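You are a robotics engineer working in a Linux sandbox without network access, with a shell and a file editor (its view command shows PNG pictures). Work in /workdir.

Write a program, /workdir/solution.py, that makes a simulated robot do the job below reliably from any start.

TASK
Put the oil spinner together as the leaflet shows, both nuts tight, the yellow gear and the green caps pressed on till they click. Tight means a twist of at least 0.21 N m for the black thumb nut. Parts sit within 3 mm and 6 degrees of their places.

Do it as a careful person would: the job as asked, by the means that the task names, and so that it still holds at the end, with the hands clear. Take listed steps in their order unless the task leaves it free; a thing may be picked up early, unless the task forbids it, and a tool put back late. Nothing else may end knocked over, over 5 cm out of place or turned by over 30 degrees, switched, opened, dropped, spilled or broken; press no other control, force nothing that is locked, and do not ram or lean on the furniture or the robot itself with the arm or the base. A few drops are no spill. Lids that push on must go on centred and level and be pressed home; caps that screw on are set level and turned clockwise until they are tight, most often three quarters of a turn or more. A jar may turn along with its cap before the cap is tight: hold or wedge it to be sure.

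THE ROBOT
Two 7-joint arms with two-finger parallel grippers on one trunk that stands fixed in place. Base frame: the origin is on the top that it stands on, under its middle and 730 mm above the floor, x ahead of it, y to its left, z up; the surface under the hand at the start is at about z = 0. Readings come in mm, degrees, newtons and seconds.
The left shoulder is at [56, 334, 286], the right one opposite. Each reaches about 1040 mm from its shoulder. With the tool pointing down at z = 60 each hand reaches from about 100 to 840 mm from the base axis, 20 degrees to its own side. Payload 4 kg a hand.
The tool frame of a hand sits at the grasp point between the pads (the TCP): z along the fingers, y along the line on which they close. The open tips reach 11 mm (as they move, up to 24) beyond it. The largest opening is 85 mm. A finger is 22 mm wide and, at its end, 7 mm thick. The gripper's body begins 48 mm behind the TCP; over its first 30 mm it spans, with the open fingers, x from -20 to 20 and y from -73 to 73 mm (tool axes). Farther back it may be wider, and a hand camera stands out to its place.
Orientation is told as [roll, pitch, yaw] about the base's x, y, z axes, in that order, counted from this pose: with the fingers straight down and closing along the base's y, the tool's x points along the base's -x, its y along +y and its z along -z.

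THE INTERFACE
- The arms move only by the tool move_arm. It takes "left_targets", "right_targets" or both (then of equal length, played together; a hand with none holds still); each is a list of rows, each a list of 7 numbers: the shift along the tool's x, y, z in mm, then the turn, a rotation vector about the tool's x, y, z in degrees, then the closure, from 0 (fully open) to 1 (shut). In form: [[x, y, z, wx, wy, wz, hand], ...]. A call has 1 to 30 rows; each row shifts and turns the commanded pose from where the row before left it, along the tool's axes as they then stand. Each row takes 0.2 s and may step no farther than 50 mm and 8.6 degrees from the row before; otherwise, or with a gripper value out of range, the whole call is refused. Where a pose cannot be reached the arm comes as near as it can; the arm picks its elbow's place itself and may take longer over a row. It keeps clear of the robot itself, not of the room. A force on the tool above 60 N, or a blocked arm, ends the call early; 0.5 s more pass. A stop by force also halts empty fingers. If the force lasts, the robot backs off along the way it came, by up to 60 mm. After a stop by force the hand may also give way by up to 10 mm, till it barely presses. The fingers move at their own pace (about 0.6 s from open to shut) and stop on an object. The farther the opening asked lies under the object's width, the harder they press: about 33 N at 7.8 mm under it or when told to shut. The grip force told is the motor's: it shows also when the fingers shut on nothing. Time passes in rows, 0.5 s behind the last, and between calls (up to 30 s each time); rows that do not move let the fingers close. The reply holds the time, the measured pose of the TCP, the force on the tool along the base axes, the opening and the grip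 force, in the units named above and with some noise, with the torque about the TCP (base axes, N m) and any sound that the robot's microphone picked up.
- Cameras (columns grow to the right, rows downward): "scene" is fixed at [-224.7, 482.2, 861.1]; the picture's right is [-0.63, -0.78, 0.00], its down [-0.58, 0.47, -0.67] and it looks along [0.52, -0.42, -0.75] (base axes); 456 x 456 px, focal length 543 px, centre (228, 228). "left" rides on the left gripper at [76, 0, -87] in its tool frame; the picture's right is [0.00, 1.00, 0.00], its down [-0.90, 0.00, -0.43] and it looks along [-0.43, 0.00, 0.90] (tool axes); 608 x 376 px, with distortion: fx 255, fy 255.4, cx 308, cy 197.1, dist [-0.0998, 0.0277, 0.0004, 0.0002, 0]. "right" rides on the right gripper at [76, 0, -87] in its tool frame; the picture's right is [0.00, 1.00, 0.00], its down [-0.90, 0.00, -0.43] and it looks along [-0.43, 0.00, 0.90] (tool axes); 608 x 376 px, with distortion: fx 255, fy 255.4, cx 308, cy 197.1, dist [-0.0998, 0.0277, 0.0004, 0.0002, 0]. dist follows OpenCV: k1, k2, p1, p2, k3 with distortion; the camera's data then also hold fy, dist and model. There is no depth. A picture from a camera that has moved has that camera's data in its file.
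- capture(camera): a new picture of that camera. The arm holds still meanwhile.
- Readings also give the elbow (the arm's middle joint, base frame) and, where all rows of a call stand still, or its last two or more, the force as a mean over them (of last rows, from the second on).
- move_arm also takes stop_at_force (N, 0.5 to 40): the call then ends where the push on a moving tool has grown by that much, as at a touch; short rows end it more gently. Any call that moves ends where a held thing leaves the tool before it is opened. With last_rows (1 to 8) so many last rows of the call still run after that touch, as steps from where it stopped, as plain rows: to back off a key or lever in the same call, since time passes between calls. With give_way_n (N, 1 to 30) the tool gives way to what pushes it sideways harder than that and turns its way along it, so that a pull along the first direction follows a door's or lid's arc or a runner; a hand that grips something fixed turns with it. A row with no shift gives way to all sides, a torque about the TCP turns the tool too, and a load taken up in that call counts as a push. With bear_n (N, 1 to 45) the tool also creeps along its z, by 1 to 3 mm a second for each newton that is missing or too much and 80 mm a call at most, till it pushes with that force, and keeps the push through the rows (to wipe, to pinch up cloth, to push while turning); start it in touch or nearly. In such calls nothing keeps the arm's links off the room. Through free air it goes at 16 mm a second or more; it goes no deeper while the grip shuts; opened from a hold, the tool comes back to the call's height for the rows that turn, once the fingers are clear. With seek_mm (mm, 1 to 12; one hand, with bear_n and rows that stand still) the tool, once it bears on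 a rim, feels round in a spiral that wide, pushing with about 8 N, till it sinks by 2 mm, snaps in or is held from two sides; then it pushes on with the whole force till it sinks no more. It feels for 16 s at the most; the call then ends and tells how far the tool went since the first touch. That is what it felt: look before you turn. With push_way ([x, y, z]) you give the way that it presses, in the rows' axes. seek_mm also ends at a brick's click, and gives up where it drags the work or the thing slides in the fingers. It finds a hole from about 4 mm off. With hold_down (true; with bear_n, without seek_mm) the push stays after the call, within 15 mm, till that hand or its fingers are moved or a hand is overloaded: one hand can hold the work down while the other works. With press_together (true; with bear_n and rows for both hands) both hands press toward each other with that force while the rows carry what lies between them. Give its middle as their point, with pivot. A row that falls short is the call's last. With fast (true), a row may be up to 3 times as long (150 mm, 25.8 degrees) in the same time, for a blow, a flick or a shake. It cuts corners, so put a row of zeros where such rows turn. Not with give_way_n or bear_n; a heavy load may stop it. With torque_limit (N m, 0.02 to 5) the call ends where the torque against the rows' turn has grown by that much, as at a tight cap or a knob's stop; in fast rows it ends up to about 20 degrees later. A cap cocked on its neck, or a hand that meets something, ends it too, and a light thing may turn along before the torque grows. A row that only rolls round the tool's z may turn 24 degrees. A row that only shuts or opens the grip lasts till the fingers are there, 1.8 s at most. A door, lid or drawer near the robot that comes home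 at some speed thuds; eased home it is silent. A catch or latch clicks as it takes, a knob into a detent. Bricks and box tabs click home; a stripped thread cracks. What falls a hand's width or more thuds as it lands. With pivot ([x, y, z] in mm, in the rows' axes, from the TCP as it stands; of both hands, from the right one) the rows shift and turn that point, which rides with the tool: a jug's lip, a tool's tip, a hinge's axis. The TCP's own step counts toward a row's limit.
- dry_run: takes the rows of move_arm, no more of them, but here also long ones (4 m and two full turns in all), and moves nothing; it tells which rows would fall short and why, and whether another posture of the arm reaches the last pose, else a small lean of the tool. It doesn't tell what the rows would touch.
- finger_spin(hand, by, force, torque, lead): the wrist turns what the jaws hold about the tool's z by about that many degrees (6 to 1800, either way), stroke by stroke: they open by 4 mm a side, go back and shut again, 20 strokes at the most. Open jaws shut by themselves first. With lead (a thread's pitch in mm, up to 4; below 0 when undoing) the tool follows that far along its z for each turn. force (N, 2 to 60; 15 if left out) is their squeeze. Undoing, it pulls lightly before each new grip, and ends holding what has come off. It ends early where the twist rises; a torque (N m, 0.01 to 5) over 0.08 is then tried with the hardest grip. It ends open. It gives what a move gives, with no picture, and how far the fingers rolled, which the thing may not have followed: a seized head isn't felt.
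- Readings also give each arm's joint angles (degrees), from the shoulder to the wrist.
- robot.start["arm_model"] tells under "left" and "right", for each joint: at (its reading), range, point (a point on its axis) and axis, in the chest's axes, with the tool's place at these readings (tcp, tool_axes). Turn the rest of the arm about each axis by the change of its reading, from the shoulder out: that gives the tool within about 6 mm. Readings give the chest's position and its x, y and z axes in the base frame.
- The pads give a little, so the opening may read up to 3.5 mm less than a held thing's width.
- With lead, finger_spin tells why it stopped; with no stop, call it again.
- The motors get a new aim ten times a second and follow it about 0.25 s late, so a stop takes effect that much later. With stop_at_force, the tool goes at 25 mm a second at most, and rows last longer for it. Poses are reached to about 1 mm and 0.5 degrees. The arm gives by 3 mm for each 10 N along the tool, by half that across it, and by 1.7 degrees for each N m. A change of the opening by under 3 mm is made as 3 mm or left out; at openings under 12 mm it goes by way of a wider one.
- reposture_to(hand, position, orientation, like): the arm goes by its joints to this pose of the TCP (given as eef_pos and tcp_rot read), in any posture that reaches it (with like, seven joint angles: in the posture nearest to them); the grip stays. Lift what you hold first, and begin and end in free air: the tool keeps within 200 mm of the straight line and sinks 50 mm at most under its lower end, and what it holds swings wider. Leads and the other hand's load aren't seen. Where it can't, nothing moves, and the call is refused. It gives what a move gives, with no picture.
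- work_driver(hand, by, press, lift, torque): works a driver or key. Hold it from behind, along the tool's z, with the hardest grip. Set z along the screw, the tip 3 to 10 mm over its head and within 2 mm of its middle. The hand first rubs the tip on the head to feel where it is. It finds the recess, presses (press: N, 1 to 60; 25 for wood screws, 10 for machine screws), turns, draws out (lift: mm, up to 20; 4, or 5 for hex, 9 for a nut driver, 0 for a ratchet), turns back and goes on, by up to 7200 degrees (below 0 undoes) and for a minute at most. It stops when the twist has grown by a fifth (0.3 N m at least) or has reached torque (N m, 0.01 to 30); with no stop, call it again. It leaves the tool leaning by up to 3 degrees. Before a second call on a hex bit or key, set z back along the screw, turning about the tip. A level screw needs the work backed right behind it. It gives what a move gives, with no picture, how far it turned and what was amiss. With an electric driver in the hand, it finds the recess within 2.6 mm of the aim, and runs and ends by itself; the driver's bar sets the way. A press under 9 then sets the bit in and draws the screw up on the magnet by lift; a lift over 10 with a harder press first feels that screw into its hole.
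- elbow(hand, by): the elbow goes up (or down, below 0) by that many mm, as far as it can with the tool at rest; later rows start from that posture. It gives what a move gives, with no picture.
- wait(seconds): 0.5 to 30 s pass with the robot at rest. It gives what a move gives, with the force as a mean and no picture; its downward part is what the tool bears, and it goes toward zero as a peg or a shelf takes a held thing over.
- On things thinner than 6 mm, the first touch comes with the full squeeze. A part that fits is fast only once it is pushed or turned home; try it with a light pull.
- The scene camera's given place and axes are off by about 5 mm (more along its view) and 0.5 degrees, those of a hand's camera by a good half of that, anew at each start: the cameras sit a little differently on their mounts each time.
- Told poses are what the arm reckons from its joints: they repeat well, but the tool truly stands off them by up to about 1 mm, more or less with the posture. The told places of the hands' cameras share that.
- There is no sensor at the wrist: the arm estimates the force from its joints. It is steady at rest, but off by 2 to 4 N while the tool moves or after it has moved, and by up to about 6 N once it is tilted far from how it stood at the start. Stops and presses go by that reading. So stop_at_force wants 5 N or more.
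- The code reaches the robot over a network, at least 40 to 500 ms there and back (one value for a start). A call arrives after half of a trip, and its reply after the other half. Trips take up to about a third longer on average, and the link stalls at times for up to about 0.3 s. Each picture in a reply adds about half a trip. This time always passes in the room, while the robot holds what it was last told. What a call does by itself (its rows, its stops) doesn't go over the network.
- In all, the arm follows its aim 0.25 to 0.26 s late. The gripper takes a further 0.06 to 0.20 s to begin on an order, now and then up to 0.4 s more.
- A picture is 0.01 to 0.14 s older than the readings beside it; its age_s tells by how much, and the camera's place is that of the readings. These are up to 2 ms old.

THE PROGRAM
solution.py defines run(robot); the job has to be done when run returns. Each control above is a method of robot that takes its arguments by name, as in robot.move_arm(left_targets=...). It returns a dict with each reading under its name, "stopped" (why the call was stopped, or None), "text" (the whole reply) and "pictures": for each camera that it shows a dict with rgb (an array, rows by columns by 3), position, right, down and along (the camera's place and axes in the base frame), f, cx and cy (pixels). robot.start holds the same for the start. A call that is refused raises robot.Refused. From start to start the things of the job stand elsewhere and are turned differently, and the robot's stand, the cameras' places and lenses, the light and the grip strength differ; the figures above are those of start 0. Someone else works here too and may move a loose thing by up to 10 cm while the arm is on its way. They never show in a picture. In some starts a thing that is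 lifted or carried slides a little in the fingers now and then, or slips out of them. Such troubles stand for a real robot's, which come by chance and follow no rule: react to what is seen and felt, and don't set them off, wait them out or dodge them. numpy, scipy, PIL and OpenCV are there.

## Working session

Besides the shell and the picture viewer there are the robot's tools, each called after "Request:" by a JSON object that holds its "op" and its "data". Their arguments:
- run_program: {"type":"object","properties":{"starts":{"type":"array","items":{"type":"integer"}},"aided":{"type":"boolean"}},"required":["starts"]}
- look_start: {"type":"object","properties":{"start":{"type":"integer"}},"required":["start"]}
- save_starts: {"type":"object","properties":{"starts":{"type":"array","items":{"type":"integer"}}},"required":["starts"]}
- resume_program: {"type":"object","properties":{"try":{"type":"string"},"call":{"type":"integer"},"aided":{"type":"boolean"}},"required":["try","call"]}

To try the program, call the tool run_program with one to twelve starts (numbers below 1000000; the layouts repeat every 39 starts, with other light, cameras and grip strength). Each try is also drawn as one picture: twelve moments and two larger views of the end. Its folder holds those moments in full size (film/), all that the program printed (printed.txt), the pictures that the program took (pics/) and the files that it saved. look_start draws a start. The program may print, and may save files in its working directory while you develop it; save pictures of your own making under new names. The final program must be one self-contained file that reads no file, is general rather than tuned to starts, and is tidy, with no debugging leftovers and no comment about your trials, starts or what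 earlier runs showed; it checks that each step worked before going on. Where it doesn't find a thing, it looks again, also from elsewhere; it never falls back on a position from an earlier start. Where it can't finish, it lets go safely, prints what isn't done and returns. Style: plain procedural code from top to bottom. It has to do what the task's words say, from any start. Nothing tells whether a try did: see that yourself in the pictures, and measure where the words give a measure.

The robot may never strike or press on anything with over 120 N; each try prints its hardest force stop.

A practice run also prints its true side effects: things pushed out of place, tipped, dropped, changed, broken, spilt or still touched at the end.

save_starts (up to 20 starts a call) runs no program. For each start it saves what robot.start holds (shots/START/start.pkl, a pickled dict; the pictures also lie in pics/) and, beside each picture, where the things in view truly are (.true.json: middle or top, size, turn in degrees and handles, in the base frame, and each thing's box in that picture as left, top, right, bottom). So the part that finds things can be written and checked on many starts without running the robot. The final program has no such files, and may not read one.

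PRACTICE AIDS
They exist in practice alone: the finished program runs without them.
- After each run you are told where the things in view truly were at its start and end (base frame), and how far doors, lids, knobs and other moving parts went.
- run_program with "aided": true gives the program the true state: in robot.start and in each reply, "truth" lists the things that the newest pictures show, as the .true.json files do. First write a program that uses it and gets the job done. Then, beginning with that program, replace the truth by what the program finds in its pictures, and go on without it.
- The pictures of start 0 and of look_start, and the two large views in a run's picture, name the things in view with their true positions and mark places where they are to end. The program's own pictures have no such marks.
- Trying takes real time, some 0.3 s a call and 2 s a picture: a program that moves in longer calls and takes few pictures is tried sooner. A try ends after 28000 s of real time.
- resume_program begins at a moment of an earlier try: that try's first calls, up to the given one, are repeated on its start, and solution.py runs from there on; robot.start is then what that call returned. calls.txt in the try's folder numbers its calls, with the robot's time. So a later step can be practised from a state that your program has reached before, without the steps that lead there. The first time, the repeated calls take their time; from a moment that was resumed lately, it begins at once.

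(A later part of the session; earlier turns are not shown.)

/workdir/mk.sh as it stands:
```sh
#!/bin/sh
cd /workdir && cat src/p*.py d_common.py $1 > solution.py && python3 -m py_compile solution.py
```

```bash
cd /workdir && cat src/p4_plan.py src/p6_run.py d_common.py x1.py rep.py
```

```text
# ---------------------------------------------------------------- choosing the hand, the hold and the place

GRIPS = {    # the width between the pads; the heights over the part's underside of the finger tips and of the held band's top
    "pad": (56, 1.5, 10), "tub": (3, 52, 74), "bush": (22, 1.5, 10), "basket": (8, 70, 100), "lid": (32, 12, 26),
    "bridge": (32, 1.5, 12), "nut": (30, 4, 16), "yellow": (22, 3, 11.5), "white": (34, 1.5, 12),
    "crank": (62, 1.5, 12), "cap": (16, 4, 14)}
PEGS = dict(bridge=[(WHITE_X, 8), (CRANK_X, 8)], crank=[(HANDLE_X, 13.6)])    # where along the part, and how thick
TUB_WALL, HOVER = 69.3, 50.0
ALL_TURNS = tuple(range(0, 360, 15))
SIGHT = np.linspace([10, 0, -5], [76, 0, -137], 20)    # the line from a held part to the camera when that hovers over it


def make_hold(price, tips, axes, width, play=7.0):
    """A hold, from the finger tips' place and the tool's axes in the part's frame; the open fingers leave some play."""
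    in_hand = np.linalg.inv(make_pose(tips - finger_reach(width) * axes[:, 2], axes))
    return dict(price=price, in_hand=in_hand, width=width, open=width + 2 * play, slack=0.0)


def holds(kind, tilts):
    """The plain holds of a standing part."""
    width, tip, _ = GRIPS[kind]
    offsets = dict(tub=[(0, TUB_WALL), (0, -TUB_WALL)], bridge=[(x, 0) for x in (0, -30, 30, -60, 60, -85, 85)])
    yaws = dict(bridge=(0, 180), crank=(0, 180, 30, -30, 150, -150, 55, -55, 125, -125))
    return [make_hold(abs(tilt) / 2.5 + abs(x) / 6 + abs(np.sin(np.radians(yaw))),
                      np.array([x, y, tip + 11 * abs(np.sin(np.radians(tilt)))]), tool_axes(yaw, tilt), width,
                      10.0 if width < 10 else 7.0)
            for tilt, (x, y), yaw in product(tilts, offsets.get(kind, [(0, 0)]), yaws.get(kind, [0]))]


def seat_holds(kind):
    """The holds with which a part can be put on."""
    return holds(kind, (0,) if kind in ("bridge", "nut") + PRESSED else (0, 8, -8))


def turning_holds(kind, lean, goal):
    """The holds that bring a part from one lean to another; each covers as much of it as the floor allows."""
    if lean < 40:
        return [dict(hold, price=hold["price"] / 2, in_hand=hold["in_hand"] @ level_pose(0, 0, 0, spin))
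                for hold in holds(kind, (0, 15, -15, 30, -30)) for spin in ([0] if kind in TURNED else [0, 180])]
    width, low, high = GRIPS[kind]
    band, tips = np.linspace(low, high, 12)[:, None] * UP, box_points((-12, 0, low - 12), (12, 0, high + 12), 0.7)
    rests, found = [rest_pose(kind, 0 * UP, 0, angle) for angle in (lean, goal)], []
    for yaw, tilt in product((0, 180), range(-40, 61, 10)):
        axes, after = turn("y", -lean) @ tool_axes(yaw, tilt), tilt + (lean - goal) * (1 if yaw else -1)
        clear = np.min([carry(rest, tips + x * axes[:, 0])[:, 2] for rest in rests for x in (-11, 11)], 0) > 1.3
        on_pad = (band - tips[:, None]) @ axes
        cover = clear * np.clip(np.minimum(11 - abs(on_pad[..., 0]), -on_pad[..., 2]), 0, 4).mean(1)
        if -42 < after < 62 and cover.max() > 0.3:
            found.append(make_hold(2 / cover.max() + (abs(tilt) + abs(after)) / 20, tips[cover.argmax()], axes, width))
    return found


def end_holds(kind, lean):
    """The holds of a small part that lies on its side, by its two ends."""
    length = part_points(kind)[:, 2].max()
    return [make_hold(3 + abs(tilt) / 5, np.array([GRIPS[kind][0] / 2 - 3 - abs(tilt) / 5, 0, length / 2]),
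                      turn("y", -90) @ tool_axes(yaw, tilt), length)
            for yaw, tilt in product((90, -90), (0, 20, -20)) if abs(lean - 90) < 10 and length < 30]


def peg_holds(kind):
    """The holds of a standing part by an axle or a handle."""
    return [make_hold(6 + abs(x) / 6 + abs(tilt) / 2.5, np.array([x, 0, 16 + abs(tilt) / 5]), tool_axes(yaw, tilt), width)
            for (x, width), yaw, tilt in product(PEGS.get(kind, []), ALL_TURNS, (0, 20, -20))]


def cramped(choices):
    """Some holds varied for a tight place: off the part's middle, higher up, with less play and nearer to the robot."""
    return [dict(hold, price=hold["price"] + 5 + abs(x) + z, in_hand=shifted(hold["in_hand"], x, 0, z),
                 open=max(hold["width"] + 7, 13), slack=1.0)
            for hold, x, z in product(choices, (0, -6, 6), (0, 3))]


def rate_tools(hand, tools, width, rise, room, slack=0.0):
    """The cost of tool poses that are entered from so far above: for crowding and for a strained arm."""
    points, cost = hand_points(round(width)), np.full(len(tools), np.inf)
    good = reachable(hand, tools, points, slack) & reachable(hand, shifted(tools, z=rise), points, slack)
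    if good.any():
        joints = postures(hand, tools[good])[0]
        strain = abs(joints[:, 6]) / 200 + np.maximum(0, abs(joints[:, 3] - 85) - 50) / 8
        strain += np.maximum(0, abs(joints[:, 6]) - 162) + np.maximum(0, abs(joints[:, 4]) - 50) / 5
        cost[good] = crowding(tools[good], points, room) + strain + state["whim"] * state["dice"].random(good.sum())
    return cost


def view_pose(hand, point, yaw, aside=51.0):
    """The tool pose, nearest to a yaw, that puts the camera so far aside of a point and lets it see what is under it."""
    yaws, heights = yaw + np.array(ALL_TURNS), height_map()
    tools = np.array([make_pose(point + (aside - 76) * tool_axes(a)[:, 0], tool_axes(a)) for a in yaws])
    cost = rate_tools(hand, tools, 85, 0, margins(heights)) + abs(wrap(yaws - yaw)) / 12
    for index in np.argsort(cost)[:min(np.isfinite(cost).sum(), 6)]:
        if gets_to(hand, tools[index], hand_points(85), heights):
            return tools[index]
    return None


def rate_hold(hand, kind, pose, hold, room, rise=HOVER, unseen=8.0):
    """The way for a hand to hold a part so at a pose, with its cost; a round part is turned to suit the hand."""
    spins = ALL_TURNS if kind not in TURNED and abs(pose[2, 2]) > 0.99 else [0]
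    poses = np.array([pose @ level_pose(0, 0, 0, spin) for spin in spins])
    tools = poses @ np.linalg.inv(hold["in_hand"])
    cost = rate_tools(hand, tools, hold["open"], rise, room, hold["slack"]) + unseen * (headroom(tools, SIGHT, room[2][0]) < 0)
    return dict(hold, kind=kind, hand=hand, pose=poses[cost.argmin()], cost=cost.min())


def rate_seat(hand, step, hold, room):
    return rate_hold(hand, step["kind"], seat_pose(step), hold, room, step["top"] - step["seat"] + 10, 0.0)


def ways_to_take(kind, pose, choices, room):
    """The ways to take a part with some holds, the cheapest first."""
    ways = [rate_hold(hand, kind, pose, hold, room) for hand, hold in product(HANDS, choices)]
    for way in ways:
        way["cost"] += way["price"] + 0.7 * state[way["hand"]]["parked"]
    return sorted((way for way in ways if np.isfinite(way["cost"])), key=lambda way: way["cost"])


def is_open(way, rise, room):
    """Whether a hold is possible, and a route leads from the hand's ready place to the part held so far above."""
    points = np.vstack([hand_points(round(way["open"])), carry(way["in_hand"], part_points(way["kind"]))])
    return np.isfinite(way["cost"]) and gets_to(
        way["hand"], shifted(way["pose"], z=rise) @ np.linalg.inv(way["in_hand"]), points, room[-1][0])


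def open_ways(thing, choices, room):
    """The cheapest few ways to take a part that a route leads to."""
    ways = ways_to_take(thing["kind"], thing["pose"], choices, room)[:150]
    return list(islice((way for way in ways if is_open(way, 30, room)), 12))


def ways_to_move(thing, room):
    """The ways to take a standing part just to move it: plain ones, else those for a tight place."""
    plain = holds(thing["kind"], (0, 10, -10, 20, -20, 30, -30, 40, -40))
    return (open_ways(thing, plain + peg_holds(thing["kind"]), room)
            or open_ways(thing, cramped(plain) + peg_holds(thing["kind"]), room))


def way_to_seat(step, pose, room, seat_room):
    """The cheapest way for one hand to take a part from a pose to its seat; its cost is infinite if there is none."""
    best = dict(cost=np.inf)
    for way in ways_to_take(step["kind"], pose, seat_holds(step["kind"]), room):
        if way["cost"] < best["cost"]:
            seat = rate_seat(way["hand"], step, way, seat_room)
            stretch = max(0, apart(seat["pose"], make_pose(state[way["hand"]]["shoulder"])) - 620)
            cost = way["cost"] + seat["cost"] / 2 + stretch / 12
            if cost < best["cost"] and is_open(way, 30, room) and is_open(seat, step["top"] - step["seat"] + 8, seat_room):
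                best = dict(way, cost=cost)
    return best


def free_spots(thing, lean, heights):
    """Poses on the bare table where a part has room at a lean, the nearest and roomiest first."""
    blocked = np.maximum(heights, np.where(state["table"], 0, 5)).astype(np.float32)
    clearance = cv2.distanceTransform((blocked == 0).astype(np.uint8), cv2.DIST_L2, 5) * CELL
    spots = np.argwhere(clearance[::12, ::12] > 30) * 12 * CELL + MAP_LOW
    yaws = range(0, 360, 30) if thing["kind"] in TURNED or lean % 180 else [0]
    poses = np.array([level_pose(x, y, 0, yaw) for (x, y), yaw in product(spots, yaws)]).reshape(-1, 4, 4)
    rest = rest_pose(thing["kind"], 0 * UP, 0, lean)
    outline = carry(rest, part_points(thing["kind"])[::3]) * [1, 1, 0] + 0.5 * UP
    cost = 3 * crowding(poses, outline, margins(cv2.dilate(blocked, disc(8))))
    cost += np.linalg.norm(poses[:, :2, 3] - thing["pose"][:2, 3], axis=1) / 150
    cost += (200 if fallen(thing["pose"]) else 60) / clearance[cells(poses[:, :3, 3])]
    return poses[np.argsort(cost)[:np.isfinite(cost).sum()]] @ rest


def way_to_spot(thing, step, ways, lean=0):
    """One of the ways to hold a part, and a free spot where it can be set down so at a lean and be taken well later."""
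    kind, heights = thing["kind"], height_map(thing, len(STEPS))
    room, best, tried = margins(heights), (np.inf, None, None), 0
    seat_room = margins(height_map(thing, STEPS.index(step)))
    takers = [hand for hand in HANDS if any(is_open(rate_seat(hand, step, hold, seat_room),
                                                    step["top"] - step["seat"] + 8, seat_room) for hold in seat_holds(kind))]
    turning = turning_holds(kind, lean, max(lean - 90, 0))
    for spot in free_spots(thing, lean, heights):
        reach = {hand: np.linalg.norm(spot[:2, 3] - state[hand]["shoulder"][:2]) for hand in HANDS}
        if not any(280 < reach[hand] < 680 for hand in (takers if takers and not lean else HANDS)):
            continue
        for way in ways:
            put = rate_hold(way["hand"], kind, spot, way, room)
            if is_open(put, 25, room):
                later = ways_to_take(kind, put["pose"], turning, room) if lean else [way_to_seat(step, spot, room, seat_room)]
                cost = way["cost"] - ways[0]["cost"] + put["cost"] + min([50] + [next_way["cost"] for next_way in later])
                best = (cost + 0.1 * tried, way, put["pose"]) if cost + 0.1 * tried < best[0] else best
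                tried += 1
                break
        if best[0] < 5 + 7 * bool(lean) + 0.3 * tried or tried > 30:
            break
    if best[1] is None:
        raise Trouble(f"there is no free spot for the {NAMES[kind]}")
    return best[1:]


# ---------------------------------------------------------------- looking for the parts

SURVEY_HEIGHT = 305.0
SURE = 0.36    # the least score of a part that counts as found


def explore(hand, views):
    """Looks down on all of the table on this hand's side, working outward from what is known of it."""
    places = map_points(0)[..., :2]
    own, far = (np.linalg.norm(places - state[name]["shoulder"][:2], axis=-1) for name in (hand, other(hand)))
    untried = (own > 190) & (own < 700)
    wake(hand)
    views += views_from(hand, [ready_pose(hand, yaw) for yaw in (270, 90)])
    while True:
        map_clutter(views)
        room = (state["clutter"] < WALL).astype(np.uint8)
        wanted = np.where(room, 0.5, 0.02 * (cv2.blur(room * 255, (81, 81)) > 0)) * (own < np.minimum(far, 860))
        need = np.max([view["weight"] for view in views], 0) < wanted
        gain = cv2.blur(need.astype(np.float32), (121, 121)) * (untried & state["table"])
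        gain *= cv2.distanceTransform(room, cv2.DIST_L2, 5) * CELL > 175
        if gain.max() < 0.2:
            return
        gain /= 1 + np.linalg.norm(places - tool(hand)[:2, 3], axis=-1) / 600
        place = places[np.unravel_index(gain.argmax(), MAP_SIZE)]
        untried &= np.linalg.norm(places - place, axis=-1) > 120
        views += views_from(hand, [view_pose(hand, np.append(place, SURVEY_HEIGHT), yaw_of(tool(hand)))])


def survey():
    views = []
    for hand in sorted(HANDS, key=lambda hand: state[hand]["parked"]):
        explore(hand, views)
    return views


def find_again(thing, step):
    """Looks for a lost part on its peg, round the place where it was last, and then all over the table."""
    if step and step["kind"] == thing["kind"] and apart(thing["pose"], seat_pose(step)) < 70:
        thing["lost"] = not on_peg(inspect(nearest_hands(seat_pose(step))[0], step["x"]), thing, step)
    last = thing["pose"]
    for everywhere in (False, True):
        if not thing["lost"]:
            return
        views = survey() if everywhere else views_from(*look_round(last, [SURVEY_HEIGHT - 25]))
        for score, pose in matches(views, thing["kind"], floors())[:4] if views else []:
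            if thing["kind"] == "base" and any(part["step"] for part in things) and pose[:2, 0] @ last[:2, 0] < 0:
                pose = pose @ level_pose(0, 0, 0, 180)
            if thing["lost"] and score > (0.04 if everywhere else 0.1):
                place_thing(thing, pose)
                examine(thing)
        if thing["lost"]:
            place_thing(thing, last)
        if everywhere:
            map_clutter(views)
    if thing["lost"]:
        raise Trouble(f"the {NAMES[thing['kind']]} cannot be found")


def find_parts():
    """Maps the table and finds every part on it."""
    views = survey()
    things.clear()
    for kind in FACES:
        for _ in range(COUNT[kind]):
            score, pose = (matches(views, kind, floors()[:1]) + [(0.0, level_pose(300, 0))])[0]
            things.append(dict(kind=kind, pose=pose, step=None, lost=score < SURE, fast=False))
    for thing in things:
        if thing["lost"]:
            find_again(thing, None)
    map_clutter(views)
    state["mapped"] = True


# ---------------------------------------------------------------- the job

def work_on(step):
    """Tries a step till it is done; each new try starts from free air, with lost parts found and other holds."""
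    for attempt in range(8):
        state["whim"] = min(attempt, 4)
        try:
            if attempt:
                recover(step)
            if not state["mapped"]:
                find_parts()
            for thing in things:
                if thing["lost"]:
                    find_again(thing, step)
            if step is STEPS[0] and attempt < 4:
                clear_base()
            do_step(step)
            return True
        except Trouble as trouble:
            print(f"{NAMES[step['kind']]}: {trouble}")
    return False


def withdraw(step):
    """Lets go of what is held and stands both arms clear."""
    for action in (lambda: recover(step), lambda: park("left"), lambda: park("right")):
        try:
            action()
        except Trouble as trouble:
            print(trouble)


def run(robot):
    things.clear()
    state.update({"robot": robot, "reading": robot.start, "held": None, "heard": "", "inspected by": None,
                  "mapped": False, "clutter": np.zeros(MAP_SIZE, np.float32), "table": np.zeros(MAP_SIZE, bool),
                  "whim": 0, "dice": np.random.default_rng(0)})
    read_arms()
    left = list(STEPS)
    while left and work_on(left[0]):
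        left.pop(0)
    withdraw((left or STEPS)[0])
    print("Not put on: " + ", ".join(NAMES[step["kind"]] for step in left) if left else "The oil spinner is together.")


# ---- dev only
import pickle, time, builtins
AB={'spinner base':'base','red rubber pad':'pad','steel tub':'tub','brass bush':'bush','sieve basket':'basket','clear lid':'lid','blue gear bridge':'bridge','white gear':'white','orange crank wheel':'crank','small yellow gear':'yellow','black thumb nut':'nut','green axle cap':'cap','leaflet':'leaf'}
SHOTS=[]; DEV=dict(log=None,n=0)
def d_init(robot):
    state.update(robot=robot, reading=robot.start, held=None, clutter=np.zeros(MAP_SIZE,np.float32), table=np.zeros(MAP_SIZE,bool), whim=0.0, heard='', dice=np.random.default_rng(0))
    state['inspected by']=None; read_arms()
def d_truth(tr):
    for t in tr:
        k=AB.get(t['name'])
        if k in SHAPES:
            p=level_pose(t['centre'][0],t['centre'][1],t['foot_top_z'][0],t['yaw'])
            if not any(x['kind']==k and (COUNT[k]==1 or apart(x['pose'],p)<5) for x in things): things.append(dict(kind=k,pose=p,step=None,lost=False,fast=False))
        elif k=='leaf': state['leaf']=t['centre']
def d_stub(lx,ly):
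    X,Y=np.meshgrid(MAP_LOW[0]+CELL*np.arange(MAP_SIZE[0]),MAP_LOW[1]+CELL*np.arange(MAP_SIZE[1]),indexing='ij')
    dx=lx-634; room=(X>-110+dx)&(X<745+dx)&(Y<ly+510)&(Y>ly-1190)
    ob=(X>lx-112)&(abs(Y-ly)<215)|(Y<ly-440)&(X>200+dx)
    inside=cv2.distanceTransform((ob|~room).astype(np.uint8),cv2.DIST_L2,5)*CELL
    state['clutter']=np.select([~room,inside>0],[WALL,np.minimum(60+1.8*inside,270)]).astype(np.float32); state['table']=(inside==0)&~under_robot()
def log(*a):
    if DEV['log']: builtins.print(*a,file=DEV['log'],flush=True)
def d_hook():
    global command, look, print
    DEV['log']=open('log.txt','w'); _command=command; _look=look
    def print(*a): log('##',*a)
    def command(name,**k):
        import sys
        r=_command(name,**k); DEV['n']+=1; DEV['last']=r
        h=k.get('hand') or ('left' if 'left_targets' in k else 'right')
        f=sys._getframe(1); st=[]
        while f and len(st)<4: st.append(f.f_code.co_name); f=f.f_back
        st=[s for s in st if s not in('send_rows','look','_look')]
        if name!='capture':
            extra=[l for l in r['text'].split('\n') if not l.startswith(('t:','left_','right_','chest')) and 'joints allow' not in l]
            if (extra and st[0]!='raise_elbow') or st[0] not in('follow','raise_elbow','reposture') and not(st[0]=='set_fingers' and r[h+'_grasp_force']<3 and not state['held']):
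                log(DEV['n'],'t%.0f'%r['t'],'/'.join(st[:2]),h[0],r[h+'_eef_pos'],'F',r[h+'_force'],'op',r[h+'_opening'],r[h+'_grasp_force'],('z=%.1f'%held_pose(h)[2,3] if state['held'] else ''),[e.replace('the force on the tool changed by as much as was asked; the commanded pose now lies on the row\'s line, as far along as the tool got','FORCE')[:200] for e in extra] or '')
        return r
    def look(cam):
        import sys
        v=_look(cam); r=DEV['last']; tag=sys._getframe(1).f_code.co_name
        SHOTS.append(dict(tag=tag,n=DEV['n'],hand=cam,pic=r['pictures'][cam],r={k:x for k,x in state['reading'].items() if k not in('pictures','text','arm_model','truth')},truth=r.get('truth'),things=pickle.loads(pickle.dumps(things)),held=state['held'] and state['held']['kind'],mounts={h:state[h]['mount'].copy() for h in HANDS}))
        if state['held'] and r.get('truth'):
            k=state['held']['kind']; p=held_pose(cam)
            c=[t for t in r['truth'] if AB.get(t['name'])==k]
            if c:
                t=min(c,key=lambda t:np.hypot(*(t['centre'][:2]-p[:2,3])))
                log('     true-believed',k,((np.array([*t['centre'][:2],t['foot_top_z'][0]])-p[:3,3])@tool(cam)[:3,:3]).round(1),'tilt',t['tilt'])
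        return v
def d_dump(): pickle.dump(SHOTS,open('shots.pkl','wb'))

def d_hook2():
    global on_peg, check_hold, inspect, refine_fit, do_step, colour_at, take, matches, how_it_lies, set_down
    _sh,_ch,_in,_rf,_ds,_ca,_tk,_bm,_hl,_sd=on_peg,check_hold,inspect,refine_fit,do_step,colour_at,take,matches,how_it_lies,set_down
    def refine_fit(views,group,*a,**k):
        _rf(views,group,*a,**k); DEV['fit'].append((group[0]['pose'].copy(),group[0]['support']))
    def colour_at(*a):
        DEV['col']=_ca(*a); return DEV['col']
    def tr(kind,pose):
        c=[t for s in SHOTS[-25:] for t in (s['truth'] or []) if AB.get(t['name'])==kind]
        if COUNT[kind]==2: c=sorted(c[::-1][:8 if len(SHOTS)>45 else None],key=lambda t:np.hypot(*(t['centre'][:2]-pose[:2,3])))[:1]
        return [(t['centre'][:2],t['foot_top_z'][0],t['yaw'],t['tilt']) for t in c[-1:]]
    def on_peg(views,thing,step):
        DEV['fit']=[]; DEV['col']=-1; ok=_sh(views,thing,step)
        log('   HOME',thing['kind'],ok,thing['pose'][2,3].round(1),[(round(s,2),(p[:3,3]-seat_pose(step)[:3,3]).round(1).tolist()) for p,s in DEV['fit']],'col %.2f'%DEV['col'],tr(thing['kind'],thing['pose'])); return ok
    def check_hold(hand,view):
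        p0=held_pose(hand); DEV['fit']=[]; DEV['col']=-1; R=tool(hand)[:3,:3]
        try: _ch(hand,view)
        finally: log('     seen-believed',[(round(s,2),((p[:3,3]-p0[:3,3])@R).round(1).tolist()) for p,s in DEV['fit']],'used',((held_pose(hand)[:3,3]-p0[:3,3])@R).round(1),'col %.2f'%DEV['col'])
    def inspect(hand,x):
        v=_in(hand,x); log('   INSPECT',hand,[(t['pose'][:2,3].round(1).tolist(),round(yaw_of(t['pose']),2),round(t['support'],2)) for t in things if t['kind']=='base' or t['kind']=='bridge' and t['step']]); return v
    def matches(views,kind,places):
        m=_bm(views,kind,places); s,p=(m+[(0,np.eye(4))])[0]
        log('LOCATE',kind,'%.2f'%s,p[:3,3].round().tolist(),round(yaw_of(p)),tr(kind,p),[round(float(x[0]),2) for x in m[1:3]]); return m
    def how_it_lies(views,kind,pose):
        b=_hl(views,kind,pose); DEV['col']=-1; has_its_colour(views,b)
        log('## LIES',kind,len(views),'lean %.0f sup %.2f ev %.0f col %.2f'%(lean_of(b['pose']),b['support'],b['evidence'],DEV['col']),b['pose'][:3,3].round().tolist(),tr(kind,b['pose'])); return b
    def set_down(hand,pose): log('PUT',pose[:3,3].round().tolist(),'lean %.0f'%lean_of(pose)); _sd(hand,pose)
    def do_step(step): log('== STEP',step['kind']); _ds(step)
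    def take(thing,way): log('TAKE',thing['kind'],way['hand'],'cost %.1f'%way['cost'],'tilt %.0f'%np.degrees(np.arccos(min(1,-way['in_hand'][2,2]))),'w',way['width'],'open',way['open']); _tk(thing,way)
    DEV['fit']=[]
_run=run
def run(robot):
    d_hook(); d_hook2()
    try: _run(robot)
    except Exception as e:
        import traceback; log('CRASH',traceback.format_exc()[-900:])
    finally: d_dump()
import sys,re,glob
# short report of runs
for d in sorted(sum((glob.glob('/workdir/runs/'+a+'*') for a in sys.argv[1:]),[])):
    try: L=re.sub(r'np.float\d+\((.*?)\)',r'\1',open(d+'/log.txt').read()).split('\n')
    except Exception: continue
    print('=====',d.split('/')[-1]); kind=''; tb=None; takes=[]
    for i,l in enumerate(L):
        if l.startswith('== STEP'): kind=l.split()[-1]
        if l.startswith('TAKE'):
            w=l.split(); takes.append(w[1][:3]+':'+w[2][0]+w[4].split('.')[0]+('/t'+w[6] if w[6]!='0' else ''))
        if l.startswith(('##','CRASH')): print('  ',i,l[:170])
        if l.startswith('LOCATE'):
            m=re.match(r'LOCATE (\w+) ([\d.]+) \[(.*?), (.*?), (.*?)\] (\S+) \[(.*)\] \[',l)
            tr=re.findall(r'-?[\d.]+',m[7]); e=((float(m[3])-float(tr[0]))**2+(float(m[4])-float(tr[1]))**2)**.5 if tr else -1
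            if float(m[2])<0.45 or e>7 or takes: print('  ',i,l[:130])
        if 'true-believed' in l: tb=[float(x) for x in re.search(r'\[(.*)\]',l)[1].split()]; tl=l.split()[-1]; tk=l.split()[1]
        if 'seen-believed' in l:
            u=[float(x) for x in re.search(r'used \[(.*)\]',l)[1].split()]; sup=max([float(x) for x in re.findall(r'\(([\d.]+),',l)] or [0])
            if any(u) or sup<0.45 or tb and (max(map(abs,tb))>2.5 or float(tl)>4 and tk not in('x',) and '/t' not in takes[-1]): print('  ',i,'hold',takes[-1],'true',tb,tb and tl,'used',u,'sup',sup)
            tb=None
        if 'INSPECT' in l and min(float(x) for x in re.findall(r'([\d.]+)\)',l))<0.52: print('  ',i,l.strip())
        if 'make_fast' in l or 'thud' in l or 'follow' in l and 'stopped' in l: print('  ',i,kind,re.sub(r'F \[.*?\] ','',l)[:170])
        if 'HOME' in l:
            sup=max(float(x) for x in re.findall(r'\(([\d.]+),',l)); col=float(re.search(r'col (\S+)',l)[1])
            if sup<0.45 or 'False' in l or col<0.4: print('  ',i,l.strip()[:190])
    print('  ',' '.join(takes))
```

```bash
cd /workdir && cat src/p5_hand.py
```

```text
# ---------------------------------------------------------------- measuring with the hand that works

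IN_HAND = np.array([1.5, 0.4, 2.5, 0.2, 2.0, 0.2])    # how far a held part may have slid and turned, in tool axes
CLEAR = 0.36                                          # the least support of a part that is really there


def lose(thing):
    thing["lost"] = True
    raise Trouble(f"the {NAMES[thing['kind']]} is not where it was")


def nearest_hands(pose):
    """The hands in the order in which they suit a place: the nearer first, and rather the one that is at work."""
    return sorted(HANDS, key=lambda hand: apart(pose, make_pose(state[hand]["shoulder"])) + 200 * state[hand]["parked"])


def views_from(hand, poses):
    views = []
    for pose in poses:
        if pose is not None:
            travel(hand, pose)
            set_fingers(hand, 85)
            views.append(look(hand))
    return views


def look_round(pose, heights):
    """Views of a place from three sides, or from as many as a hand can, from the lowest height that allows them."""
    best = HANDS[0], []
    for height, hand in product(heights, nearest_hands(pose)):
        poses = [view_pose(hand, np.append(pose[:2, 3], height), yaw_of(tool(hand)) + yaw, 100) for yaw in (0, 120, 240)]
        sides = {round(yaw_of(view) / 60) % 6: view for view in poses if view is not None}
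        best = (hand, list(sides.values())) if len(sides) > len(best[1]) else best
        if len(sides) == 3:
            break
    return best


def calibrate(hand):
    """Finds how the hand's camera really sits, from views round one of the long parts and those near it."""
    if state[hand]["calibrated"]:
        return
    for thing in (the("bridge"), the("base")):
        top = carry(thing["pose"], [0, 0, 38 if thing["kind"] == "bridge" else 100])
        poses = [view_pose(hand, top + height * UP, yaw) for yaw, height in ((0, 110), (120, 110), (240, 110), (60, 230))]
        if sum(pose is not None for pose in poses) >= 3:
            views = views_from(hand, poses)
            group = [part for part in things if not part["lost"] and apart(part["pose"], thing["pose"]) < 260]
            before, mount = [part["pose"] for part in group], state[hand]["mount"]
            for part in group:
                if not part["step"]:
                    search_fit(views, part, 6)
            refine_fit(views, group, hand=hand, widths=(6, 6, 4, 3, 2, 1.5, 1, 1))
            for part, pose in zip(group, before):
                part["pose"] = pose
            if thing["support"] < CLEAR:
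                state[hand]["mount"] = mount
                lose(the("base") if thing["step"] else thing)
            break
    state[hand]["calibrated"] = True


def place_thing(thing, pose):
    """Gives a part a new pose; what is mounted on it moves along."""
    move = pose @ np.linalg.inv(thing["pose"])
    for part in things:
        if part is thing or part["step"] and thing["kind"] in ("base", part["step"]["on"]):
            part["pose"] = move @ part["pose"]


def measure(views, thing, within):
    """Fits a standing part to new pictures."""
    before = thing["pose"]
    search_fit(views, thing, within)
    refine_fit(views, [thing])
    found, thing["pose"] = thing["pose"], before
    if thing["support"] < CLEAR:
        lose(the("base") if thing["step"] else thing)
    place_thing(thing, found)


def examine(thing):
    """Looks from close by how a part lies at about its place; it stays lost if it is not there."""
    kind, pose = thing["kind"], thing["pose"]
    top = carry(pose, part_points(kind))[:, 2].max()
    hand, poses = look_round(pose, [top + 60, top + 130, max(top + 180, 280)])
    thing["lost"] = True
    if poses:
        if kind not in LONG:
            calibrate(hand)
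        views = views_from(hand, poses)
        fit = how_it_lies(views, kind, pose)
        middle = middle_of(kind, fit["pose"])
        taken = any(hidden_by(SHAPES[near["kind"]], near["pose"], middle[None], middle + UP, 0)[0]
                    for near in things if not near["lost"] and not near["step"])
        if fit["support"] > (CLEAR if kind in LARGE else 0.48) and has_its_colour(views, fit) and not taken:
            place_thing(thing, fit["pose"])
            thing["lost"] = False


def inspect(hand, x):
    """Measures the spinner from both of its sides, at a place along it; by the other hand if this one can't."""
    base = the("base")
    point = carry(base["pose"], [np.clip(x, -70, 70), 0, 215])
    for looker in (hand, other(hand)):
        poses = [view_pose(looker, point, yaw_of(base["pose"]) + side) for side in (90, -90)]
        poses = [pose for pose in poses if pose is not None]
        if poses:
            break
    else:
        raise Trouble("no hand can look at the spinner")
    calibrate(looker)
    poses.sort(key=lambda pose: abs(round_shoulder(looker, pose)[3] - wrist_roll(looker)))
    views = views_from(looker, poses)
    measure(views, base, 5)
    if the("bridge")["step"]:
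        measure(views, the("bridge"), 2)
    state["inspected by"] = hand
    return views


def on_peg(views, thing, step):
    """Whether the pictures show a part on its peg; if so, it gets its pose there, at home or still above."""
    seat, kind, fits = seat_pose(step), step["kind"], []
    colour, height, radius, least = ("black", 26, 16, 0.75) if kind == "lid" else (*FACES[kind][:3], 0.32)
    face = [turn("z", angle) @ [0.7 * min(radius, 30), 0, height] for angle in range(0, 360, 30)]
    before = thing["pose"]
    for above in (0, 6, 12):
        thing["pose"] = level_pose(*seat[:2, 3], step["seat"] + above, yaw_of(before if kind == "crank" else seat))
        refine_fit(views, [thing], np.array([2, 2, 3, FIXED, FIXED, 5]))
        coloured = colour_at(views, colour, thing["pose"], face) > least
        if coloured and thing["support"] > CLEAR and apart(thing["pose"], seat) < 2.8:
            fits.append((thing["support"] - 0.005 * above, thing["pose"]))
    thing["pose"] = before
    if fits:
        pose = max(fits, key=lambda fit: fit[0])[1]
        play = (2.8 if kind in ("bush", "nut") + PRESSED else 1.5) + 0.3 * state["whim"]
        height = pose[2, 3] if pose[2, 3] > step["seat"] + play else step["seat"]
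        thing["pose"] = level_pose(*seat[:2, 3], height, yaw_of(pose))
    return bool(fits)


# ---------------------------------------------------------------- taking and setting down

def holding(hand):
    """Whether the fingers press on something as wide as the held part."""
    width = state["held"]["hold"]["width"]
    return max(width - 7.5, 1.5) < opening(hand) < width + 3.5 and state["reading"][hand + "_grasp_force"] > 6


def held_pose(hand):
    return tool(hand) @ state["held"]["hold"]["in_hand"]


def tool_at(pose):
    """The tool's pose with the held part at a pose."""
    return pose @ np.linalg.inv(state["held"]["hold"]["in_hand"])


def check_hold(hand, view):
    """Checks that the part still sits in the fingers as it was taken; a slide is allowed for."""
    thing = state["held"]
    thing["pose"] = held_pose(hand)
    if not holding(hand):
        raise Trouble(f"the {NAMES[thing['kind']]} has slipped from the fingers")
    fits, axes = [], tool(hand)[:3, :3]
    for slide in (0, 4, 8):
        thing["pose"] = make_pose(slide * axes[:, 2]) @ held_pose(hand)
        refine_fit([view], [thing], IN_HAND, axes, widths=(4, 2.5, 1.5, 1, 1))
        fits.append((thing["support"] - 0.005 * slide, thing["pose"]))
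    support, thing["pose"] = max(fits, key=lambda fit: fit[0])
    if support < CLEAR or (support < 0.5 and not has_its_colour([view], thing)):
        raise Trouble(f"the {NAMES[thing['kind']]} has shifted in the fingers")
    if np.linalg.norm(thing["pose"][:3, 3] - held_pose(hand)[:3, 3]) > 3:
        thing["hold"]["in_hand"] = np.linalg.inv(tool(hand)) @ thing["pose"]


def lower(hand, depth, step=1.5, force=6):
    """Goes straight down by a depth, or till something pushes back with a force; tells whether it did."""
    rows = rows_through(tool(hand), [shifted(tool(hand), z=-depth)], step)
    return bool(send_rows(hand, rows, stop_at_force=force)["stopped"])


def take(thing, way):
    hand, thing["pose"], in_hand = way["hand"], way["pose"], way["in_hand"].copy()
    above = shifted(thing["pose"] @ np.linalg.inv(in_hand), z=HOVER)
    roomy = not way["slack"] and crowding(above[None], hand_points(85), margins(height_map()))[0] < 5
    wake(hand, round_shoulder(hand, above)[3])
    if not roomy:
        set_fingers(hand, way["open"])
    travel(hand, above)
    if roomy:
        set_fingers(hand, 85)
    view = look(hand)
    if scan_edges(view, thing, 2):
        measure([view], thing, 6)
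    grasp = thing["pose"] @ np.linalg.inv(in_hand)
    set_fingers(hand, way["open"])
    settle(hand, shifted(grasp, z=HOVER))
    if lower(hand, HOVER - 3, 5.0, 12):
        lose(thing)
    settle(hand, grasp)
    set_fingers(hand, max(way["width"] - 9, 0))
    in_hand[[0, 2], 3] = (np.linalg.inv(tool(hand)) @ thing["pose"])[[0, 2], 3]
    thing["hold"], state["held"] = dict(way, in_hand=in_hand), thing
    if not holding(hand):
        let_go(hand)
        lose(thing)
    rise(hand, 30)
    check_hold(hand, look(hand))


def let_go(hand):
    thing = state["held"]
    thing["pose"] = held_pose(hand)
    set_fingers(hand, max(thing["hold"]["width"], opening(hand)) + 12)
    state["held"] = None
    rise(hand, 25)


def set_down(hand, pose):
    thing = state["held"]
    travel(hand, shifted(tool_at(pose), z=25))
    lower(hand, 35, 2.0)
    let_go(hand)
    thing["pose"] = level_pose(*(middle_of(thing["kind"], pose) if fallen(pose) else pose[:3, 3])[:2], 0, yaw_of(pose))


def move_to_spot(thing, step, ways, lean=0):
    """Takes a part in one of some ways to a free spot, and sets it down there at a lean."""
    if not ways:
        raise Trouble(f"no hand can take the {NAMES[thing['kind']]}")
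    way, spot = way_to_spot(thing, step, ways, lean)
    calibrate(way["hand"])
    take(thing, way)
    set_down(way["hand"], spot)
    if fallen(way["pose"]) or way["width"] != GRIPS[thing["kind"]][0]:
        examine(thing)
    if thing["lost"]:
        lose(thing)


def stand_up(thing, step):
    """Turns a fallen part upright, or onto its side if it is upside down; where there is no room, lays it elsewhere."""
    kind, lean, room = thing["kind"], lean_of(thing["pose"]), margins(height_map(thing))
    for vary, goal in product((list, cramped), [0] + [90] * (lean >= 40) + [180] * (lean > 170)):
        ways = open_ways(thing, vary(turning_holds(kind, lean, goal) + end_holds(kind, lean) * (goal == 90)), room)
        if ways:
            break
    move_to_spot(thing, step, ways, goal)


# ---------------------------------------------------------------- putting on

def bring_over(hand, step):
    """Carries the held part to just above its peg, and looks whether both are still as they were."""
    thing = state["held"]
    seat = rate_seat(hand, step, thing["hold"], margins(height_map(thing)))
    if not np.isfinite(seat["cost"]):
        raise Trouble(f"the {hand} hand has no room at the {NAMES[thing['kind']]}'s seat")
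    over = shifted(seat["pose"], z=step["top"] - step["seat"] + 8)
    travel(hand, tool_at(over))
    view = look(hand)
    check_hold(hand, view)
    base, before = the("base"), the("base")["pose"]
    refine_fit([view], [base], np.array([1, 1, FIXED, FIXED, FIXED, 0.3]))
    base["pose"] = before
    if base["support"] < CLEAR - 0.05:
        lose(base)
    settle(hand, tool_at(over))


def slide_on(hand, step, deep, enough):
    """Lowers the held part over its peg, feeling for the hole till it is so deep; it must get deep enough."""
    for force, seek in ((6, False), (10, True), (10, True), (10, False)):
        lower(hand, held_pose(hand)[2, 3] - step["seat"] + 5, 1.5, force)
        if seek and held_pose(hand)[2, 3] > deep:
            send_rows(hand, [[0] * 6] * 2, bear_n=10, seek_mm=4, push_way=(-UP @ tool(hand)[:3, :3]).tolist())
        if not holding(hand):
            raise Trouble(f"the {NAMES[step['kind']]} has slipped from the fingers")
        if held_pose(hand)[2, 3] < (enough if seek else deep):
            return
    raise Trouble(f"the {NAMES[step['kind']]} does not go over its peg")


def screw_down(hand, thing, step):
    """Turns the nut between the fingers down its stud till it is tight."""
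    over = tool(hand)[2, 3] - thing["pose"][2, 3]
    for _ in range(6):
        told = command("finger_spin", hand=hand, by=1800, force=20, torque=NUT_TWIST, lead=NUT_PITCH)["text"]
        thing["pose"][2, 3] = tool(hand)[2, 3] - over
        if "stopped:" in told or thing["pose"][2, 3] < step["seat"] - 9:
            break
    thing["fast"] = "rose to the torque" in told or "too hard" in told
    set_fingers(hand, seat_holds("nut")[0]["open"])
    rise(hand, 25)


def put_on(thing, step):
    """Fetches a part, sets it on its peg and makes it fast if it is of that kind; tells which hand did so."""
    for _ in range(3):
        room, seat_room = margins(height_map(thing)), margins(height_map(thing, STEPS.index(step)))
        way = way_to_seat(step, thing["pose"], room, seat_room)
        if np.isfinite(way["cost"]) and (step["kind"] != "bridge" or abs(way["in_hand"][0, 3]) < 40):
            break
        move_to_spot(thing, step, ways_to_move(thing, room))
    else:
        raise Trouble(f"no hand can bring the {NAMES[step['kind']]} to its seat")
    hand, thing["fast"] = way["hand"], False
    calibrate(hand)
    if state["inspected by"] != hand:
        inspect(hand, step["x"])
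    take(thing, way)
    bring_over(hand, step)
    if step["kind"] == "nut":
        slide_on(hand, step, step["top"] - 5, step["top"] - 5)
        thing["pose"], state["held"] = held_pose(hand), None
        screw_down(hand, thing, step)
    elif step["kind"] in PRESSED:
        state["heard"] = ""
        slide_on(hand, step, step["top"] - 5, step["top"] - 4)
        lower(hand, 16, 1.0, PRESS)
        thing["fast"] = "snap" in state["heard"] or "click" in state["heard"]
        let_go(hand)
    else:
        slide_on(hand, step, step["seat"] + (1.4 if step["kind"] == "lid" else 3), step["seat"] + 9)
        let_go(hand)
    return hand


def make_fast(thing, step):
    """Tightens a nut, or presses a part home with the finger tips, that already sits on its peg."""
    ways = open_ways(thing, seat_holds(thing["kind"]), margins(height_map(thing)))
    if not ways:
        raise Trouble(f"no hand gets at the {NAMES[thing['kind']]}")
    hand, above = ways[0]["hand"], shifted(ways[0]["pose"] @ np.linalg.inv(ways[0]["in_hand"]), z=HOVER)
    wake(hand, round_shoulder(hand, above)[3])
    set_fingers(hand, ways[0]["open"] if step["kind"] == "nut" else 0)
    travel(hand, above)
    settle(hand, above)
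    if step["kind"] != "nut":
        thing["fast"] = lower(hand, HOVER, 1.0, PRESS)
        rise(hand, 25)
    elif not lower(hand, HOVER - 1, 3.0, 12):
        screw_down(hand, thing, step)
    return hand


def do_step(step):
    """Does what is left to do of a step, and checks it."""
    thing = next(thing for thing in things if thing["kind"] == step["kind"] and not thing["step"])
    to_fasten = step["kind"] in PRESSED + ("nut",)
    for _ in range(4):
        if fallen(thing["pose"]):
            stand_up(thing, step)
    if fallen(thing["pose"]):
        raise Trouble(f"the {NAMES[step['kind']]} does not stay upright")
    if apart(thing["pose"], seat_pose(step)) > 3 or (thing["pose"][2, 3] != step["seat"] and not to_fasten):
        hand = put_on(thing, step)
    elif to_fasten:
        hand = make_fast(thing, step)
    else:
        hand = nearest_hands(thing["pose"])[0]
    if not on_peg(inspect(hand, step["x"]), thing, step):
        lose(thing)
    if thing["pose"][2, 3] != step["seat"] or (to_fasten and not thing["fast"]):
        raise Trouble(f"the {NAMES[step['kind']]} is not home")
    thing["step"] = step


def clear_base():
    """Moves away the parts that the tub and lid would overhang."""
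    for step in STEPS[2:]:
        for thing in things:
            if thing["kind"] == step["kind"] and apart(thing["pose"], seat_pose(STEPS[0])) < 200:
                rooms = [margins(height_map(thing, done)) for done in (0, STEPS.index(step))]
                now, later = (ways_to_move(thing, room) for room in rooms)
                overhung = headroom(thing["pose"][None], part_points(thing["kind"]), rooms[1][2][0])[0] < -20
                if now and (overhung or not later or later[0]["cost"] > now[0]["cost"] + 4.5):
                    move_to_spot(thing, step, now)


def recover(step):
    """Brings the hand that worked back into free air, with its part set down on the table."""
    state["inspected by"] = None
    for hand in HANDS:
        thing = state["held"]
        if state[hand]["parked"]:
            continue
        if thing and holding(hand):
            thing["pose"] = held_pose(hand)
            lean = 90 * round(lean_of(thing["pose"]) / 90)
            set_down(hand, way_to_spot(thing, step, [thing["hold"]], lean)[1])
            thing["lost"] = True
        elif thing:
            let_go(hand)
            thing.update(pose=level_pose(*thing["pose"][:2, 3], 0, yaw_of(thing["pose"])), lost=True)
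        elif tool(hand)[2, 3] < 200:
            set_fingers(hand, max(state[hand]["opening"], opening(hand) + 8))
            rise(hand, 50)
```

```bash
cd /workdir && ./mk.sh x1.py && wc -l solution.py
```

```text
1915 solution.py
```

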